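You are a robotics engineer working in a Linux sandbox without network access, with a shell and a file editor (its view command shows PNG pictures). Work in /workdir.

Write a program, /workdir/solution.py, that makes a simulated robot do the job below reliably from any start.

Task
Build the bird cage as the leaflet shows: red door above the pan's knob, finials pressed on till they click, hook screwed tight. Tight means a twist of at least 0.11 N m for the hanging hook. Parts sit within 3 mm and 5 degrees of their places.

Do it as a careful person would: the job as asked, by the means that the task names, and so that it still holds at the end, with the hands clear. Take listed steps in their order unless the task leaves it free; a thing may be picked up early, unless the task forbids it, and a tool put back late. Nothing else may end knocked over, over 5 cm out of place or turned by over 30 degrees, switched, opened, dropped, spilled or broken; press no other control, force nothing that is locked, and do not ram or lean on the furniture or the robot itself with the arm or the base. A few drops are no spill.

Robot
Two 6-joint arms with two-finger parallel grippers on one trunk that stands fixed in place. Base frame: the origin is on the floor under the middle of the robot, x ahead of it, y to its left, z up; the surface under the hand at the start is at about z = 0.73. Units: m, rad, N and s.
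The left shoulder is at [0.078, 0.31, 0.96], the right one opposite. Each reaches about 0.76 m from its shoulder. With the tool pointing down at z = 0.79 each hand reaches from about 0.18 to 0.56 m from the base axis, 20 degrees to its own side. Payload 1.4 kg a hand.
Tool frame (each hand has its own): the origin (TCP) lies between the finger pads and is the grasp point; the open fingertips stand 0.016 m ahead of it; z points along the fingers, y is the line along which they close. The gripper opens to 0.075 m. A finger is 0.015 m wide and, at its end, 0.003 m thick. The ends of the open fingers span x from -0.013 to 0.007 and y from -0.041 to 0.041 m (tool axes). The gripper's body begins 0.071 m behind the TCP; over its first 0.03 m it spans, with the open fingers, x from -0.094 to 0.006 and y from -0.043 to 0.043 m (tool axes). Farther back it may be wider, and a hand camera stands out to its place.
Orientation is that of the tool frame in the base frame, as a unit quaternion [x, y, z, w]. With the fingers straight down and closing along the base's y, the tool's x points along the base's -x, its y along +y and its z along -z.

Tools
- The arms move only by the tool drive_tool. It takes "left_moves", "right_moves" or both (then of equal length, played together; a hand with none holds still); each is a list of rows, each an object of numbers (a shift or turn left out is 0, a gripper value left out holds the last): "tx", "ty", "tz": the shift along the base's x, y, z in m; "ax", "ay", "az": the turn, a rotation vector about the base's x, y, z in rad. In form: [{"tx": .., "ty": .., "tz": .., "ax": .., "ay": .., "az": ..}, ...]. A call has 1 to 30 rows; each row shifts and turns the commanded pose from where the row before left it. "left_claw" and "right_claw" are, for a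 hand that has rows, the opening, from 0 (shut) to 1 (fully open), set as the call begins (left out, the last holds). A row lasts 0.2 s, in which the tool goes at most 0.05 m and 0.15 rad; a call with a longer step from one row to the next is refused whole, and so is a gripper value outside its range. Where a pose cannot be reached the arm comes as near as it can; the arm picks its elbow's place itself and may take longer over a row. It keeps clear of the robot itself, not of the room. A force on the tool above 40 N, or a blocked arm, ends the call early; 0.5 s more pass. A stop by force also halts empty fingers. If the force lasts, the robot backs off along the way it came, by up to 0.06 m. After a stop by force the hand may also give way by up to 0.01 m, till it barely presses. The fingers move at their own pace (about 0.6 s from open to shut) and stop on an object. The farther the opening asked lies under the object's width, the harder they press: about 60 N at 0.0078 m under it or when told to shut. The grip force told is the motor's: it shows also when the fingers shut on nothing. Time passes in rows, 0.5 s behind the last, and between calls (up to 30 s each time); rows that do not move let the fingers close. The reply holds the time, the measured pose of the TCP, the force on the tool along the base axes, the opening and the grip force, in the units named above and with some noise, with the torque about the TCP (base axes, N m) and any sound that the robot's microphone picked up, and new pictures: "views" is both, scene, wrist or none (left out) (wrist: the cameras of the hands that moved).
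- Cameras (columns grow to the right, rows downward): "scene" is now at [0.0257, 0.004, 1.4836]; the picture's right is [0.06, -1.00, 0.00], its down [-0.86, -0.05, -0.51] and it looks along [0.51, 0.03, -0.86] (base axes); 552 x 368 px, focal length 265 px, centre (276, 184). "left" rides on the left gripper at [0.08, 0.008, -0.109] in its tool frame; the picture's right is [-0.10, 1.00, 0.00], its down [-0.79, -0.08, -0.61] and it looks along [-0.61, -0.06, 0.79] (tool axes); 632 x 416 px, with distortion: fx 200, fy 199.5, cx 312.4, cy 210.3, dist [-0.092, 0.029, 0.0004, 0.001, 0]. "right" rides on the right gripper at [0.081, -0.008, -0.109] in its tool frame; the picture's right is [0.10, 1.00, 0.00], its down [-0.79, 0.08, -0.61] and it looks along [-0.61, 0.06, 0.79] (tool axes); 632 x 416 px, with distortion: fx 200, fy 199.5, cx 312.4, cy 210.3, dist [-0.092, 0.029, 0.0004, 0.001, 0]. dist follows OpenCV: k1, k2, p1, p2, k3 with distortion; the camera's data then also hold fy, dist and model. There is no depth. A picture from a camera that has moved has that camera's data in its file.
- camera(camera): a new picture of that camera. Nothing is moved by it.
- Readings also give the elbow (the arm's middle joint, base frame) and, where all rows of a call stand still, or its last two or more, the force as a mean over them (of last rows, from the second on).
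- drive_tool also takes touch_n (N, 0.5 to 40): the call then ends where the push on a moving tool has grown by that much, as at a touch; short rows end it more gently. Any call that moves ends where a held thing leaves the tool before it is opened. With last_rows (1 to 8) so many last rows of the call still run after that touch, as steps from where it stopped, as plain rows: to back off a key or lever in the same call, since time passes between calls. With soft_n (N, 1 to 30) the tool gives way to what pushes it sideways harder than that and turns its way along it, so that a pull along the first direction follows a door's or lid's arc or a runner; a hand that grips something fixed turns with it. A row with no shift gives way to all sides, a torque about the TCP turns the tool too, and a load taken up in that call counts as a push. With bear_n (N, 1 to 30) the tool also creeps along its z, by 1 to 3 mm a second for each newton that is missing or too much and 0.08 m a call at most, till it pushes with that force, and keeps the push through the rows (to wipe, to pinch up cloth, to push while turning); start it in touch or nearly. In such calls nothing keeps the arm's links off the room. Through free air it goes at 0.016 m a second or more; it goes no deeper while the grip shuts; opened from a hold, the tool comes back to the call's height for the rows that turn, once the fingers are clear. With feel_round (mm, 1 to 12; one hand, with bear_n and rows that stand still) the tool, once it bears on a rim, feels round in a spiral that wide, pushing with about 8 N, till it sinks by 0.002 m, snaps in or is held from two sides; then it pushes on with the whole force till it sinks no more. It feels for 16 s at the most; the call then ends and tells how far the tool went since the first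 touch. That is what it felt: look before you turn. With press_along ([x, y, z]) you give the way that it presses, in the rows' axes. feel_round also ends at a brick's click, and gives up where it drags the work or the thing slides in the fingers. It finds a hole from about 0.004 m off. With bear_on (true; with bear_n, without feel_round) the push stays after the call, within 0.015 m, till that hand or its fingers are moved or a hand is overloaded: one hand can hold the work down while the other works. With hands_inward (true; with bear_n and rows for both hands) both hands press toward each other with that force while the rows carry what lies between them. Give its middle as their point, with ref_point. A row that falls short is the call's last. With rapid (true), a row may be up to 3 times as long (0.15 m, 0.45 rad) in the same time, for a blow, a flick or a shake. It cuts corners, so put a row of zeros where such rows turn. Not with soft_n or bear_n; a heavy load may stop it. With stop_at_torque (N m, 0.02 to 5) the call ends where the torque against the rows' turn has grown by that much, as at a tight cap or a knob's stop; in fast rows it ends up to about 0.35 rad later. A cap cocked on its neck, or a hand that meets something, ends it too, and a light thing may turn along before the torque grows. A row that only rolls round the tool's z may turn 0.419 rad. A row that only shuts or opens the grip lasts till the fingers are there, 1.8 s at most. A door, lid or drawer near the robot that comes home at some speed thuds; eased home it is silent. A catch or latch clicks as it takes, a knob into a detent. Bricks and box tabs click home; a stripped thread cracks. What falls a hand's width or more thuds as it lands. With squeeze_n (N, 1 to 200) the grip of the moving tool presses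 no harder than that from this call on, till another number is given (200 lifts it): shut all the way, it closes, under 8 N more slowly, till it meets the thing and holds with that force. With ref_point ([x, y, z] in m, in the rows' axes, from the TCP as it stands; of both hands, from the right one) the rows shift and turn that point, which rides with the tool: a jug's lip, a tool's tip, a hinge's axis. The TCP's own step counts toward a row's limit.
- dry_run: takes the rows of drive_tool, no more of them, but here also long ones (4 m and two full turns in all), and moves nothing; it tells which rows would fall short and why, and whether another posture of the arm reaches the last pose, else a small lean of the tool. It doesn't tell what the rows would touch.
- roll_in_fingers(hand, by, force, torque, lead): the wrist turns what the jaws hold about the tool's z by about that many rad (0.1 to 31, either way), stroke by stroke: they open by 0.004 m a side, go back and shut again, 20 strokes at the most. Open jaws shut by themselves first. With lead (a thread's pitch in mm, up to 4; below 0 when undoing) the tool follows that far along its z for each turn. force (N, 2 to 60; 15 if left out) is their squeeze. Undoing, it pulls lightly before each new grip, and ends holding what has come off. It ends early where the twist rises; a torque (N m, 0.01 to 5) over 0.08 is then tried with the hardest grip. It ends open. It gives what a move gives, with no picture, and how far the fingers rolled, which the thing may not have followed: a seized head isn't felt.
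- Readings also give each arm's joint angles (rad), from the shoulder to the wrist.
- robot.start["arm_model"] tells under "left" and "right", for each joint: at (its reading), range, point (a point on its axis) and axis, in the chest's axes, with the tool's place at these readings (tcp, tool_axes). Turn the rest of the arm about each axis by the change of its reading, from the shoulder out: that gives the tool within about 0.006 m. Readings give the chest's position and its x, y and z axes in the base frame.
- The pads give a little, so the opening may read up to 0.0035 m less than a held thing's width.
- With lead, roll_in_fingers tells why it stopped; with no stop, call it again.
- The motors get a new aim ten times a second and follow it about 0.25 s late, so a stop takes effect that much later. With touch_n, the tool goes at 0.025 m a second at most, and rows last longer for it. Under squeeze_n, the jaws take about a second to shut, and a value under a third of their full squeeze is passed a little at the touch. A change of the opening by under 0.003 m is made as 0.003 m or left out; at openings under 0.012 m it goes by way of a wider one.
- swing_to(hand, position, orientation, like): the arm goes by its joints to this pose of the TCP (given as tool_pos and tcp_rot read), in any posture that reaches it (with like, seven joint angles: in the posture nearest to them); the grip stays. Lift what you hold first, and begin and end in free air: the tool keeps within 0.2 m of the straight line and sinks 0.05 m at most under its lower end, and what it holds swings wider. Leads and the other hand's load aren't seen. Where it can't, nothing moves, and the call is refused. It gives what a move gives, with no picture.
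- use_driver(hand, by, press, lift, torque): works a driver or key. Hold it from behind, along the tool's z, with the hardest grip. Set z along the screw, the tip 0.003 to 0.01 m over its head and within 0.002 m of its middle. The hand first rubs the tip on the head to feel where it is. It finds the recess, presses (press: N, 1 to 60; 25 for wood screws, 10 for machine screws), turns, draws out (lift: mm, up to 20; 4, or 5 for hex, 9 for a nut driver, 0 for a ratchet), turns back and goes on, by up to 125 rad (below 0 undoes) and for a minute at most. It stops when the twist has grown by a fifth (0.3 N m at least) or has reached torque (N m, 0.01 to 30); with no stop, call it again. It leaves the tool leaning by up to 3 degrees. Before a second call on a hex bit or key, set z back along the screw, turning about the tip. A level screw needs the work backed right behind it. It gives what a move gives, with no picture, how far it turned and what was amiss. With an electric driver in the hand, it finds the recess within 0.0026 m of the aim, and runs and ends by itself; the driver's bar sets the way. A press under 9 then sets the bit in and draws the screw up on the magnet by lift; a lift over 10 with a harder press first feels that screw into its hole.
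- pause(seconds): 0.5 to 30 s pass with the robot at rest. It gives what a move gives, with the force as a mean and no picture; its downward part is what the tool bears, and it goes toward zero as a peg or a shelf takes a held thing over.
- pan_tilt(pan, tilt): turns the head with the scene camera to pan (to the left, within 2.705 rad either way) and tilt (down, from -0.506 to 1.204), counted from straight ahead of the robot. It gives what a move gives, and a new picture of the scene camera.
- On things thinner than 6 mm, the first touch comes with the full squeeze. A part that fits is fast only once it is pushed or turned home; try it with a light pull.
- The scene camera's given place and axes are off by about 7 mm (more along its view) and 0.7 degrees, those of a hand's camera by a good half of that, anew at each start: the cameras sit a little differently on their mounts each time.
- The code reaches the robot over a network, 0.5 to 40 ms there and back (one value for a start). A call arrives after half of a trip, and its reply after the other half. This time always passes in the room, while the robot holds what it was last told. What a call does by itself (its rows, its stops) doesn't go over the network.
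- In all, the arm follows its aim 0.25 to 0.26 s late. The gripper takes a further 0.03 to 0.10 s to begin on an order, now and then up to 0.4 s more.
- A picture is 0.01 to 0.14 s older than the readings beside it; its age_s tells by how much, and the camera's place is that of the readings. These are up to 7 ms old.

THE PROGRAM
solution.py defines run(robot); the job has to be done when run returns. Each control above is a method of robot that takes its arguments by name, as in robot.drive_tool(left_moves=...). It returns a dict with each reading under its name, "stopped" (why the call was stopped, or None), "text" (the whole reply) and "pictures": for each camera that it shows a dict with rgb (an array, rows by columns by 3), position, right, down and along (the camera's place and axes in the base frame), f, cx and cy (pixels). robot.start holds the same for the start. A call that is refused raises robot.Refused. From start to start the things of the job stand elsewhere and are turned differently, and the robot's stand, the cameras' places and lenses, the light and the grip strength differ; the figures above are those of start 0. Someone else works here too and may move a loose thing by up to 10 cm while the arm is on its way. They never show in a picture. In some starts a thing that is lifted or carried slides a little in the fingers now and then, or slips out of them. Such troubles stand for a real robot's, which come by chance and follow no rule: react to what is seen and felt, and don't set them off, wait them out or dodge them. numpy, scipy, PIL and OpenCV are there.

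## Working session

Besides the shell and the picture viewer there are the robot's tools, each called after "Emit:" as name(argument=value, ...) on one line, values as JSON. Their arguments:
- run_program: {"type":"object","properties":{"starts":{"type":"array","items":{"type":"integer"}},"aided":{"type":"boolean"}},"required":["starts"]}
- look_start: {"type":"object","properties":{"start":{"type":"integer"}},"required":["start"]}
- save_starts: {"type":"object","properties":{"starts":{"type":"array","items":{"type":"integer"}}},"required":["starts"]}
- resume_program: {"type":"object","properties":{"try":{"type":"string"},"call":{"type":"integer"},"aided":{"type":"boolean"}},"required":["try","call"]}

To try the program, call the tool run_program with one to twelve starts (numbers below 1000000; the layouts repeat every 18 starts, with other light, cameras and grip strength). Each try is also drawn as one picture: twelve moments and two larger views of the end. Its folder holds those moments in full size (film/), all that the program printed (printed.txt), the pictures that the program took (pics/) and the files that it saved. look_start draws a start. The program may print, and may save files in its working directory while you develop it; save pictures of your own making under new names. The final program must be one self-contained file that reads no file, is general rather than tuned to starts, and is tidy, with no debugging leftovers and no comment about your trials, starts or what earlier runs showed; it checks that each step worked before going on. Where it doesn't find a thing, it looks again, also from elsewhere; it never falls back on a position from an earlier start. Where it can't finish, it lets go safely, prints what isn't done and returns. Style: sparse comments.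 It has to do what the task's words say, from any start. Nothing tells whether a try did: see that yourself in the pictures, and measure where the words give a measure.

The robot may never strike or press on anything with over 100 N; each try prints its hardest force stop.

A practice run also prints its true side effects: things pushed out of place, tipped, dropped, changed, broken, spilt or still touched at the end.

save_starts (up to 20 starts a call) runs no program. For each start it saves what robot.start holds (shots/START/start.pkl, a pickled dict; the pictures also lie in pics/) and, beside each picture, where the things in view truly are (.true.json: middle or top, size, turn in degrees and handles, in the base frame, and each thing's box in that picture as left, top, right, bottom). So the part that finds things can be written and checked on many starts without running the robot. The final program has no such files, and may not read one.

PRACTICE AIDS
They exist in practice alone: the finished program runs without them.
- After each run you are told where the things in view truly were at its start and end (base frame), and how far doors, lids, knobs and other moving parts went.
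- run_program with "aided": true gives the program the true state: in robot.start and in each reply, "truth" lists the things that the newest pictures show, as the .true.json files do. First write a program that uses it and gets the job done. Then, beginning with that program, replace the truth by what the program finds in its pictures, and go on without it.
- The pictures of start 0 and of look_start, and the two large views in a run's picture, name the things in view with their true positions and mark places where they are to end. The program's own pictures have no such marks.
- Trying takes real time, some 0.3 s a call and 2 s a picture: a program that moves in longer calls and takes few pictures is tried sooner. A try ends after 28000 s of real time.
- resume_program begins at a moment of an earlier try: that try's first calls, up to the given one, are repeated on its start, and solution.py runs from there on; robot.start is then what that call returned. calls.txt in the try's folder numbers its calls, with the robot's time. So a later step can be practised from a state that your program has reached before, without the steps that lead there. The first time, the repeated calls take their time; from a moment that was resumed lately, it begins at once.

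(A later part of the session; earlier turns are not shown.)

View /workdir/start0/pics/000_scene.png

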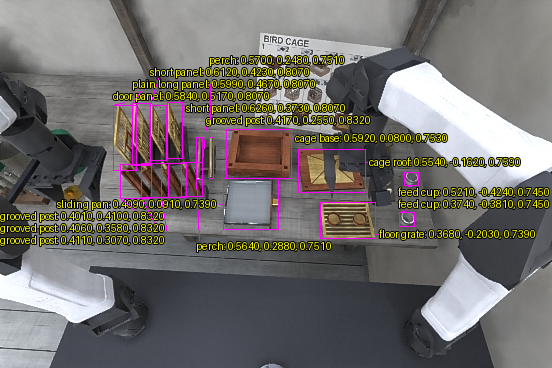

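```bash
cd /workdir && cat dev/ba0.py dev/ex.py dev/ortho2.py dev/mont.py dev/show.py; ls v; python3 - <<'E'
import pickle
d=pickle.load(open('dev/ba3.pkl','rb'))
print(type(d),len(d))
print({k:round(float(v),1) for k,v in d[2].items()})
E
cat shots/1/pics/*scene.true.json | head -c 3500
```

```text
import pickle,sys,time
for f in ('src/a_geo.py','src/c_view.py','dev/models0.py'): exec(open('/workdir/'+f).read())
sys.path.insert(0,'/workdir/dev')
from mont import mont
def draw(pic,raw,o=None,S=2,col=None):
    im=cv2.resize(raw[:,:,::-1],None,fx=S,fy=S,interpolation=cv2.INTER_CUBIC)
    im=(255*(im/255.)**0.8).astype(np.uint8)
    if o is not None:
        for i,uv in enumerate(o.uv):
            c=(0,255,0) if col is None else col[i]
            cv2.circle(im,tuple(np.round(((uv+.5)*S-.5)*8).astype(int)),6,c,-1,cv2.LINE_AA,3)
    return im if pic.camera=='scene' else im[::-1,::-1].copy()
Z=0.73
def truth_parts(truth):
    P=[]
    for t in truth:
        n=t['name']; c=np.array(t['centre']); R=rz(t['yaw']); z0=t['foot_top_z'][0]
        if n=='cage base': P.append(['base',pose(R,[*c[:2],z0])])
        if n=='sliding pan': P.append(['pan',pose(R,[*c[:2],z0])@shift(0,.0125,0.002)])
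        if n=='floor grate': P.append(['grate',pose(R,[*c[:2],z0])])
        if n=='cage roof': P.append(['roof',pose(R,[*c[:2],z0])])
        if n=='feed cup': P.append(['cup',pose(R,[*c[:2],z0])])
        if n=='grooved post': P.append(['post',pose(R,[*c[:2],z0])])
        if n in('door panel','plain long panel'): P.append(['long',pose(R,[*c[:2],z0])])
        if n=='short panel': P.append(['short',pose(R,[*c[:2],z0])@shift(0,-.006,0)])
        if n=='perch': P.append(['perch',pose(R@rz(90),c)])
    return P
if __name__=='__main__':
    L=pickle.load(open('runs/004_start1/log.pkl','rb'))
    M=build(D); P=truth_parts(L[0][2]['truth'])
    ims=[]
    for i,c in ((0,'scene'),(8,'right'),(19,'right'),(38,'left'),(53,'left'),(68,'left')):
        d=L[i][2]['pictures'][c]; pic=Picture(c,d); t=time.time()
        B=[(M[n],inv(pic.read)@X) for n,X in P]
        o=Outline(pic,B,range(len(B))); t1=time.time(); o.scan(20); print(len(o.uv),t1-t,time.time()-t1)
        ims.append(draw(pic,d['rgb'],o))
    mont(ims,2,'v/a.png',0.75)
import numpy as np, pickle
from kin0 import *
CAM={'left':np.array([.08,.0078,-.1096]),'right':np.array([.08,-.0078,-.1096])}
def hand_pts(w=0.075):
    P=[]
    for s in (-1,1):
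        for t in np.linspace(0,1,6):
            z=0.016-0.087*t
            for x in np.linspace(-0.013-0.07*t,0.007,3):
                for y in (w/2,w/2+0.003+0.03*t): P.append([x,s*y,z])
    for z in np.linspace(-.075,-.24,8):
        for a in np.linspace(0,6.28,8): P.append([-.0445+.05*np.cos(a),.05*np.sin(a),z])
    for dx in (-.025,.025):
        for dy in (-.03,.03):
            for dz in (-.025,.02): P.append([.085+dx,dy,-.115+dz])
    return np.array(P)
HP=hand_pts()
def obstacles(truth):
    O=[]
    for t in truth:
        s=np.array(t['size'])
        if t['tilt']>45: s=np.array([s[0],s[2],s[1]])
        O.append((np.array(t['centre']),rz(t['yaw']),s/2))
    return O
def clear(M,O):
    P=HP@M[:3,:3].T+M[:3,3]; d=P[:,2].min()-0.73
    for c,R,h in O:
        d=min(d,np.linalg.norm(np.maximum(np.abs((P-c)@R)-h,0),axis=1).min())
    return d
def view(h,t,dist,az,el,off=12,roll=0):
    R=rz(az)@ry(-(90-el-off))@DOWN
    d=rz(az)@np.array([np.cos(np.radians(el)),0,-np.sin(np.radians(el))])
    R=rot(d*np.radians(roll))@R
    return T(R,np.array(t)-dist*d-R@CAM[h])
def interp(A,B,n):
    w=Rot.from_matrix(B[:3,:3]@A[:3,:3].T).as_rotvec()
    return [T(rot(w*k/n)@A[:3,:3],A[:3,3]+(B[:3,3]-A[:3,3])*k/n) for k in range(1,n+1)]
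def plan(k,A,B,O,m=0.015):
    def ok(A,B): return all(k.margin(M)>0.01 and clear(M,O)>m for M in interp(A,B,12))
    if ok(A,B): return [B]
    for up in (0.04,0.08,0.12,0.18):
        for back in (0,0.06,0.12):
            A2=A.copy();B2=B.copy();A2[:3,3]+=[-back,0,up];B2[:3,3]+=[-back,0,up]
            for W in ([A2,B],[B2,B],[A2,B2,B]):
                if all(ok(a,b) for a,b in zip([A]+W,W)): return W
    return None
class R:
    def __init__(s,robot): s.r=robot; s.last=dict(robot.start); s.log=[('start',{},robot.start)]
    def call(s,name,**k):
        o=getattr(s.r,name)(**k); s.log.append((name,k,o)); s.last.update(o); return o
    def pose(s,h): return T(Rot.from_quat(s.last[h+'_tcp_rot']).as_matrix(),s.last[h+'_tool_pos'])
    def go(s,h,B,views='wrist',step=0.04,**k):
        A=s.pose(h); d=B[:3,3]-A[:3,3]; w=Rot.from_matrix(B[:3,:3]@A[:3,:3].T).as_rotvec()
        n=min(27,int(max(np.linalg.norm(d)/step,np.linalg.norm(w)/0.12))+1)
        rows=[dict(zip(['tx','ty','tz','ax','ay','az'],map(float,np.r_[d,w]/n)))]*n+[{}]*3
        o=s.call('drive_tool',**{h+'_moves':rows},views=views,**k)
        M=s.pose(h)
        print(len(s.log)-1,h,'aim',np.round(B[:3,3],3),'err',np.round((M-B)[:3,3]*1000,1),np.round(np.degrees(Rot.from_matrix(M[:3,:3]@B[:3,:3].T).as_rotvec()),1),o['stopped'],o[h+'_force'],o[h+'_gripper_width'])
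        return o
    def save(s): pickle.dump(s.log,open('log.pkl','wb'))
exec(open('/workdir/dev/ba0.py').read().split("if __name__")[0])
import json,glob
ims=[];lab=[]
for s in eval(sys.argv[1]):
    st=pickle.load(open(f'shots/{s}/start.pkl','rb')); d=st['pictures']['scene']; pic=Picture('scene',d)
    Y,X=np.meshgrid(np.arange(.8,-.75,-.002),np.arange(1.0,.1,-.002))
    uv=pic.project(apply(inv(pic.read),np.stack([X,Y,0*X+.73],-1)))
    im=pic.sample(uv,d['rgb'][:,:,::-1].copy()); im=(255*(im/255.)**.75).astype(np.uint8)
    for x in np.arange(.2,1,.1): cv2.line(im,(0,int((1-x)*500)),(12,int((1-x)*500)),(0,255,255))
    for y in np.arange(-.7,.8,.1): cv2.line(im,(int((.8-y)*500),438),(int((.8-y)*500),450),(0,255,255) if abs(y)>.01 else (0,0,255))
    T=json.load(open(glob.glob(f'shots/{s}/pics/*scene*.true.json')[0]))
    T=T if isinstance(T,list) else T.get('things',T)
    for t in T:
        c=t.get('centre') or t.get('middle')
        if 'cup' in t['name']: cv2.circle(im,(int((.8-c[1])*500),int((1-c[0])*500)),9,(255,0,255))
        if 'base' in t['name']: cv2.line(im,(int((.8-c[1]+.53)*500),0),(int((.8-c[1]+.53)*500),450),(0,255,0))
    ims.append(im); lab.append(s)
mont(ims,2,'v/a.png',1.1,lab)
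import cv2,numpy as np,sys
def mont(ims,cols,out,scale=1.0,labels=None):
    h=max(i.shape[0] for i in ims); w=max(i.shape[1] for i in ims)
    T=[]
    for k,i in enumerate(ims):
        t=np.zeros((h,w,3),np.uint8); t[:i.shape[0],:i.shape[1]]=i
        if scale!=1: t=cv2.resize(t,None,fx=scale,fy=scale,interpolation=cv2.INTER_CUBIC if scale>1 else cv2.INTER_AREA)
        if labels: cv2.putText(t,str(labels[k]),(4,16),0,0.55,(0,255,255),1,cv2.LINE_AA)
        T.append(t)
    while len(T)%cols: T.append(np.zeros_like(T[0]))
    cv2.imwrite(out,np.vstack([np.hstack(T[r:r+cols]) for r in range(0,len(T),cols)]))
import sys,pickle; sys.path.insert(0,'/workdir/dev')
from mont import *
L=pickle.load(open(sys.argv[1]+'/log.pkl','rb'))
idx=eval(sys.argv[2]); cols=int(sys.argv[3]); sc=float(sys.argv[4]); crop=eval(sys.argv[5]) if len(sys.argv)>5 else (0,416,0,632)
ims=[];lab=[]
for i in idx:
    for c,p in L[i][2].get('pictures',{}).items():
        im=p['rgb'][:,:,::-1]
        if c!='scene': im=im[::-1,::-1]
        ims.append(im[crop[0]:crop[1],crop[2]:crop[3]]); lab.append(f'{i}{c[0]}')
mont(ims,cols,sys.argv[6] if len(sys.argv)>6 else '/workdir/v/a.png',sc,lab)
a.png
all0.png
all1.png
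b.png
leaf.png
ref.png
s1.png
<class 'tuple'> 3
{'b_hx': 103.2, 'b_hy': 82.9, 'b_h': 45.4, 'b_ix': 77.1, 'b_iy': 59.2, 'b_floor': 7.2, 'b_slot': 27.2, 'b_px': 90.1, 'b_py': 69.8, 'b_hole': 6.2, 'b_lx': 71.4, 'b_lz0': 28.8, 'b_lz1': 35.2, 'p_hx': 73.8, 'p_y0': -70.8, 'p_y1': 69.1, 'p_h': 14.1, 'p_t': 0.6, 'p_bx': 85.0, 'p_bt': 4.5, 'p_bz0': -0.6, 'p_bz1': 17.6, 'p_kx': 10.2, 'p_ky': -93.5, 'p_kz0': 2.8, 'p_kz1': 14.5, 'g_hx': 76.2, 'g_hy': 58.2, 'g_t': 5.5, 'g_fx': 8.9, 'g_fy': 7.7, 'g_bw': 1.8, 'g_bp': 13.1, 'g_bz': 4.5, 'g_cx': 40.0, 'g_ro': 20.7, 'g_ri': 16.8, 'g_z0': 6.8, 'g_z1': 15.9, 'g_rd': 23.1, 'r_hx': 103.0, 'r_hy': 83.0, 'r_t': 8.2, 'r_px': 72.3, 'r_py': 60.1, 'r_ap': 32.5, 'r_br': 13.9, 'r_bz': 46.8, 'r_sr': 2.4, 'r_sz': 57.5, 'r_hr': 4.6, 'c_r0': 15.5, 'c_r1': 18.5, 'c_r2': 17.7, 'c_z1': 27.6, 'c_h': 29.9, 'c_ri': 16.6, 'c_b0': 19.8, 'c_b1': 24.3, 'o_w': 10.7, 'o_g': 3.8, 'o_c': 6.0, 'o_z0': 31.8, 'o_z1': 171.3, 'o_pr': 3.9, 'o_pz': 188.8, 'o_h': 193.0, 'o_pt': 2.0, 'o_tw': 5.0, 'l_hx': 83.5, 's_hx': 63.5, 'n_t': 2.9, 'n_h': 139.0, 'n_st': 9.9, 'n_top': 13.4, 'n_bot': 14.3, 'n_m0': 78.6, 'n_m1': 86.0, 'n_mt': 2.9, 's_cx': 28.0, 's_cw': 8.6, 's_ci': 6.0, 's_cy': 14.7, 's_z0': 78.4, 's_z1': 86.4, 's_z2': 95.5, 'e_r': 4.8, 'e_l': 85.9, 'f_r': 8.5, 'f_z1': 18.5, 'f_rn': 5.3, 'f_zn': 15.4, 'f_rb': 8.1, 'f_zb': 21.2, 'f_h': 30.0, 'h_r': 12.8, 'h_z': 14.5, 'h_z2': 19.4, 'h_cz': 41.7, 'h_R': 14.0, 'h_w': 2.2, 'k_hx': 100.3, 'k_hy': 27.0, 'k_h': 37.4, 't_hx': 110.0, 't_hy': 24.8, 't_h': 7.0, 'q_hx': 59.4, 'q_hy': 32.2, 'q_h': 4.8, 'q_w': 4.6, 'q_z': 20.2, 'q_n': 5.1, 'q_p': 20.7, 'a_hx': 85.0, 'a_hy': 100.4, 'a_h': 7.5, 'a_g': 3.9, 'a_w': 12.7, 'a_z': 31.0, 'a_p': 52.2, 'n_bp': 13.0, 'n_br': 1.4, 's_bp': 12.0}
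{"time_s": 0.0, "things": [{"name": "cage base", "centre": [0.492, 0.08, 0.753], "size": [0.206, 0.166, 0.046], "yaw": -90.0, "tilt": 0, "foot_top_z": [0.73, 0.776], "box": [243, 117, 313, 175]}, {"name": "sliding pan", "centre": [0.31, 0.075, 0.739], "size": [0.17, 0.165, 0.019], "yaw": 4.0, "tilt": 0, "foot_top_z": [0.73, 0.749], "box": [240, 172, 297, 226]}, {"name": "floor grate", "centre": [0.284, -0.114, 0.739], "size": [0.152, 0.116, 0.018], "yaw": -95.0, "tilt": 0, "foot_top_z": [0.73, 0.748], "box": [301, 192, 357, 240]}, {"name": "feed cup", "centre": [0.34, -0.237, 0.745], "size": [0.036, 0.034, 0.03], "yaw": 9.0, "tilt": 0, "foot_top_z": [0.73, 0.76], "box": [365, 197, 379, 211]}, {"name": "feed cup", "centre": [0.261, -0.246, 0.745], "size": [0.036, 0.034, 0.03], "yaw": -140.0, "tilt": 0, "foot_top_z": [0.73, 0.76], "box": [367, 222, 382, 236]}, {"name": "grooved post", "centre": [0.273, 0.413, 0.832], "size": [0.022, 0.022, 0.193], "yaw": -85.0, "tilt": 0, "foot_top_z": [0.736, 0.929], "box": [132, 157, 164, 188]}, {"name": "grooved post", "centre": [0.277, 0.361, 0.832], "size": [0.022, 0.022, 0.193], "yaw": -85.0, "tilt": 0, "foot_top_z": [0.736, 0.929], "box": [152, 159, 180, 190]}, {"name": "grooved post", "centre": [0.282, 0.309, 0.832], "size": [0.022, 0.022, 0.193], "yaw": -88.0, "tilt": 0, "foot_top_z": [0.736, 0.929], "box": [172, 161, 197, 191]}, {"name": "grooved post", "centre": [0.286, 0.257, 0.832], "size": [0.022, 0.022, 0.193], "yaw": -80.0, "tilt": 0, "foot_top_z": [0.736, 0.929], "box": [193, 163, 214, 193]}, {"name": "door panel", "centre": [0.449, 0.514, 0.807], "size": [0.167, 0.006, 0.139], "yaw": 29.0, "tilt": 0, "foot_top_z": [0.738, 0.877], "box": [131, 90, 158, 157]}, {"name": "plain long panel", "centre": [0.474, 0.468, 0.807], "size":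 [0.167, 0.006, 0.139], "yaw": 29.0, "tilt": 0, "foot_top_z": [0.738, 0.877], "box": [148, 87, 173, 153]}, {"name": "short panel", "centre": [0.496, 0.428, 0.807], "size": [0.127, 0.018, 0.139], "yaw": 29.0, "tilt": 0, "foot_top_z": [0.738, 0.877], "box": [166, 87, 187, 144]}, {"name": "short panel", "centre": [0.521, 0.382, 0.807], "size": [0.127, 0.018, 0.139], "yaw": 29.0, "tilt": 0, "foot_top_z": [0.738, 0.877], "box": [182, 84, 202, 140]}, {"name": "perch", "centre": [0.428, 0.266, 0.751], "size": [0.01, 0.01, 0.172], "yaw": -80.0, "tilt": 90, "foot_top_z": [0.745, 0.757], "box": [217, 131, 225, 176]}, {"name": "perch", "centre": [0.435, 0.226, 0.751], "size": [0.01, 0.01, 0.172], "yaw": -80.0, "tilt": 90, "foot_top_z": [0.745, 0.757], "box": [229, 131, 236, 176]}, {"name": "cage roof", "centre": [0.494, -0.159, 0.759], "size": [0.206, 0.166, 0.059], "yaw": -86.0, "tilt": 0, "foot_top_z": [0.73, 0.789], "box": [317, 135, 381, 185]}]}
```

View /workdir/v/leaf.png

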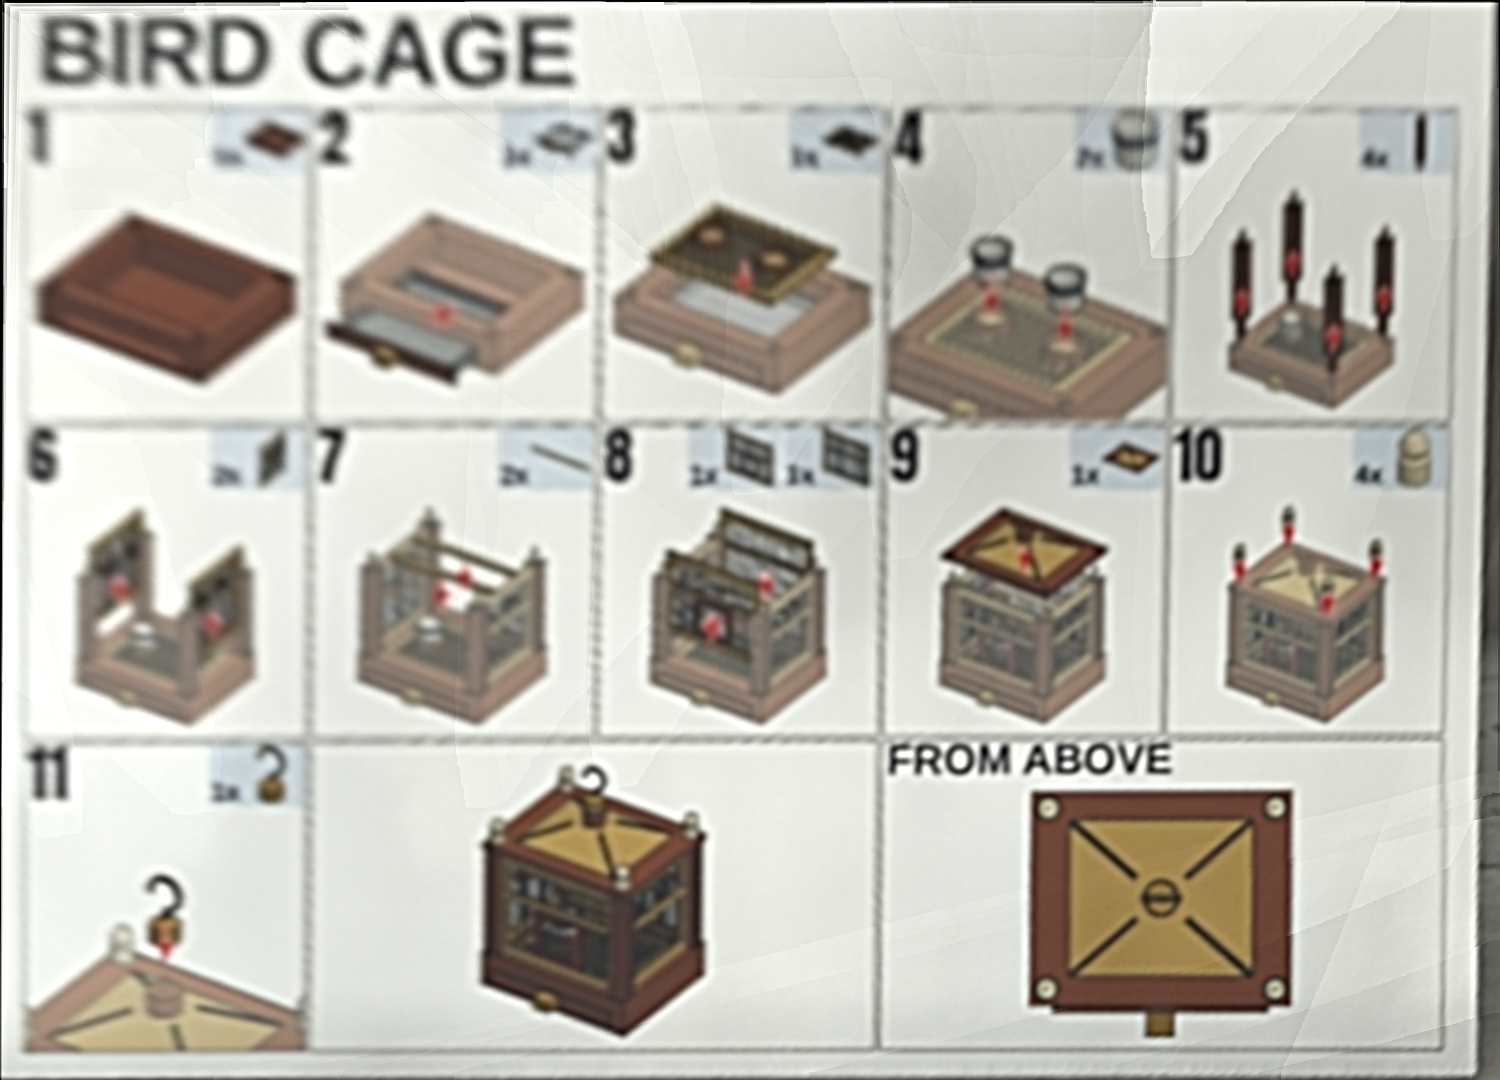

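```bash
cd /workdir && python3 dev/show.py runs/004_start1 "[4,8,14,19,27,38,45,53,68]" 3 1.0; cat dev/feas.py dev/armfit.py; python3 - <<'E'
import pickle
L=pickle.load(open('runs/004_start1/log.pkl','rb'))
for i,(n,k,o) in enumerate(L): print(i,n,list(o.get('pictures',{})),end=' | ')
print(L[5][2]['text'])
print({k:v for k,v in L[5][2]['pictures'].get('right',{}).items() if k!='rgb'})
E
```

```text
import pickle
for f in ('src/a_geo.py','src/d_arm.py'): exec(open('/workdir/'+f).read())
np.set_printoptions(suppress=True,linewidth=220,precision=3)
st=pickle.load(open('shots/0/start.pkl','rb')); C={h:Chain(st,h) for h in ('left','right')}
def G(z,tilts,azs=(0,),xs=(0,)): return np.array([pose(rz(a)@ry(-t)@DOWN,(x,0,z)) for t in tilts for a in azs for x in xs])
def best(h,B,seats,g,dzs): return max(np.min([joint_room(C[h].solve(shift(0,0,dz)@B@S@g)) for dz in dzs],0).max() for S in seats)
GP=G(.128,(20,30,40,50,60),xs=(-.03,0)); 
print('L-short R-short longF longB | hook(span) finials')
for al in (-30,-15,0,15,30,45,70,90):
    print('alpha',al)
    for bx in (.38,.42,.46):
        row=[]
        for by in (-.05,0,.05,.1):
            B=pose(rz(-90+al),(bx,by,.73)); d=(0,.07,.15)
            s1,s2=pose(rz(90),(.09,0,.046)),pose(rz(-90),(-.09,0,.046))
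            GR=G(.128,(40,50,60),(180,),xs=(.03,))
            a=min(best('left',B,[s1],GP,d),best('right',B,[s2],GR,d)); b=min(best('left',B,[s2],GP,d),best('right',B,[s1],GR,d))
            m=[max(a,b)]+[best('left',B,[pose(rz(a),(0,y,.046)) for a in (0,180)],GP,d) for y in (-.07,.07)]
            span=(joint_room(C['right'].solve(B@G(.186+.055,(0,),range(0,360,5))))>.08).sum()*5
            fin=min(best('right',B,[shift(x,y,.194)],G(.012,(10,25,40),range(0,360,30)),(0,.03)) for x in (-.09,.09) for y in (-.07,.07))
            row.append(' '.join('%5.2f'%x for x in m)+' %3d %5.2f'%(span,fin))
        print('  ',bx,' | '.join(row))
exec(open('/workdir/dev/ba0.py').read().split("if __name__")[0])
from scipy.optimize import least_squares
import kin0
V,P,D,mask,P0=pickle.load(open('dev/ba2.pkl','rb')); L=pickle.load(open('runs/004_start1/log.pkl','rb'))
np.set_printoptions(suppress=True,linewidth=170)
for h in ('left','right'):
    k=kin0.Kin(L[0][2],h); W=[v for v in V if v['c']==h and (v['o'][2]>.5).sum()>500]
    Q=np.array([np.array(L[v['i']][2][h+'_joint angles'])[kin0.J] for v in W])
    dq=np.array([np.sign(np.round(np.array(L[v['i']][2][h+'_joint angles'])[kin0.J]-np.array(L[max(v['i']-1,0)][2][h+'_joint angles'])[kin0.J],2)) for v in W])
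    def jac(q):
        A=np.eye(4); ax=[];pt=[]
        for p,a,d in zip(k.pt,k.ax,q-k.at):
            ax.append(A[:3,:3]@a); pt.append(apply(A,p)); R=rot(a*d); A=A@pose(R,p-R@p)
        return np.array(ax),np.array(pt),A@k.M
    rows=[];E=[];G=[]
    for v,q in zip(W,Q):
        ax,pt,Tl=jac(q); C=v['pic'].read
        Jc=adjoint(inv(C))@np.r_[np.cross(pt,ax).T,ax.T]
        E.append(untwist(inv(C)@v['C'])); rows.append(Jc)
        com=[(pt[1]+pt[2])/2,(pt[2]+pt[3])/2,pt[3],apply(Tl,[-.035,0,-.11])]; m=[1.5,1.,.5,.9]; first=[1,2,3,5]
        G.append([sum(np.cross(c-pt[j],[0,0,-9.8*mm])@ax[j] for c,mm,f in zip(com,m,first) if f>=j) for j in range(6)])
    E=np.array(E);rows=np.array(rows);G=np.array(G)
    wt=np.array([1000]*3+[200]*3)
    for name,fe in (('off',[np.ones_like(Q)]),('off+grav',[np.ones_like(Q),G]),('off+grav+dir',[np.ones_like(Q),G,dq]),('off+grav+sgn',[np.ones_like(Q),G,np.tanh(G/.1)]),('off+grav+gain',[np.ones_like(Q),G,Q-Q.mean(0)]),('off+gain',[np.ones_like(Q),Q-Q.mean(0)]),('all',[np.ones_like(Q),G,Q-Q.mean(0),dq,np.tanh(G/.1)])):
        A=np.concatenate([np.broadcast_to(np.eye(6),rows.shape)]+[rows*f[:,None,:] for f in fe],2)
        n=A.shape[2]; pr=np.r_[[.004]*3+[.007]*3,np.full(n-6,.03)]
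        Aw=(A*wt[:,None]).reshape(-1,n); x=np.linalg.solve(Aw.T@Aw*4+np.diag(1/pr**2),4*Aw.T@(E*wt).ravel())
        r=E-A@x; print(h,name,'rms',(r[:,:3].std(0)*1000).round(2),np.degrees(r[:,3:].std(0)).round(2))
        print('    mount',(x[:3]*1000).round(1),np.degrees(x[3:6]).round(2),*[np.degrees(y).round(2) for y in x[6:].reshape(-1,6)])
0 start ['scene', 'right', 'left'] | 1 drive_tool ['right'] | 2 drive_tool ['right'] | 3 drive_tool ['right'] | 4 drive_tool ['right'] | 5 drive_tool ['right'] | 6 drive_tool ['right'] | 7 drive_tool ['right'] | 8 drive_tool ['right'] | 9 drive_tool ['right'] | 10 drive_tool ['right'] | 11 drive_tool ['right'] | 12 drive_tool ['right'] | 13 drive_tool ['right'] | 14 drive_tool ['right'] | 15 drive_tool ['right'] | 16 drive_tool ['right'] | 17 drive_tool ['right'] | 18 drive_tool ['right'] | 19 drive_tool ['right'] | 20 drive_tool ['right'] | 21 drive_tool ['right'] | 22 drive_tool ['right'] | 23 drive_tool ['right'] | 24 drive_tool ['right'] | 25 drive_tool ['right'] | 26 drive_tool ['right'] | 27 drive_tool ['right'] | 28 drive_tool ['right'] | 29 drive_tool ['right'] | 30 drive_tool ['right'] | 31 drive_tool ['right'] | 32 drive_tool ['right'] | 33 drive_tool ['right'] | 34 drive_tool ['right'] | 35 drive_tool [] | 36 drive_tool ['left'] | 37 drive_tool ['left'] | 38 drive_tool ['left'] | 39 drive_tool ['left'] | 40 drive_tool ['left'] | 41 drive_tool ['left'] | 42 drive_tool [] | 43 drive_tool [] | 44 drive_tool ['left'] | 45 drive_tool [] | 46 drive_tool ['left'] | 47 drive_tool ['left'] | 48 drive_tool [] | 49 drive_tool [] | 50 drive_tool ['left'] | 51 drive_tool ['left'] | 52 drive_tool [] | 53 drive_tool ['left'] | 54 drive_tool ['left'] | 55 drive_tool ['left'] | 56 drive_tool ['left'] | 57 drive_tool ['left'] | 58 drive_tool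 ['left'] | 59 drive_tool ['left'] | 60 drive_tool ['left'] | 61 drive_tool [] | 62 drive_tool ['left'] | 63 drive_tool ['left'] | 64 drive_tool ['left'] | 65 drive_tool ['left'] | 66 drive_tool ['left'] | 67 drive_tool [] | 68 drive_tool ['left'] | 69 drive_tool ['left'] | 70 drive_tool ['left'] | 71 drive_tool ['left'] | 72 drive_tool ['left'] | 73 drive_tool [] | 74 drive_tool ['left'] | time_s: 9.6
left_tool_pos: [0.2722, 0.4477, 0.9959]
left_tcp_rot: [-0.001, 1.0, 0.009, 0.001]
left_force: [0.9, -1.0, -0.1]
left_torque: [0.01, 0.01, -0.04]
left_gripper_width: 0.0749
left_gripper_force: 0.1
left_joint angles: [-0.515, 0.08, 0.0, 1.679, 1.372, 1.585, -0.513]
left_elbow: [0.0959, 0.3199, 1.2227]
right_tool_pos: [0.3185, -0.2404, 0.8048]
right_tcp_rot: [0.137, 0.935, -0.041, 0.325]
right_force: [0.2, -0.1, -0.4]
right_torque: [0.0, -0.02, 0.0]
right_gripper_width: 0.0749
right_gripper_force: 0.0
right_joint angles: [0.38, -0.028, 0.0, 2.745, -0.134, 1.955, 0.559]
right_elbow: [0.0719, -0.295, 1.224]
right hand out of reach, approached as far as the arm can: row 1 (row 1: the arm would meet the robot's body; short by 0.003 m and 0.122 rad)
right joints allow a turn about the tool's z of: [1.571, 0.0]
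chest position: [0.0001, -0.0, 0.9598]
chest axes: [[1.0, 0.0, 0.0], [0.0, 1.0, 0.0], [0.0, 0.0, 1.0]]
head pan, tilt: [0.19, 1.138]
{'position': array([ 0.191 , -0.2116,  0.8416]), 'right': array([ 0.2073,  0.9771, -0.0475]), 'down': array([ 0.2508, -0.0062,  0.968 ]), 'along': array([ 0.9455, -0.2125, -0.2464]), 'f': 200.0, 'cx': 312.4, 'cy': 210.3, 'fy': 199.5, 'dist': array([-0.092 ,  0.029 ,  0.0004,  0.001 ,  0.    ]), 'model': 'radial', 'age_s': 0.032}
```

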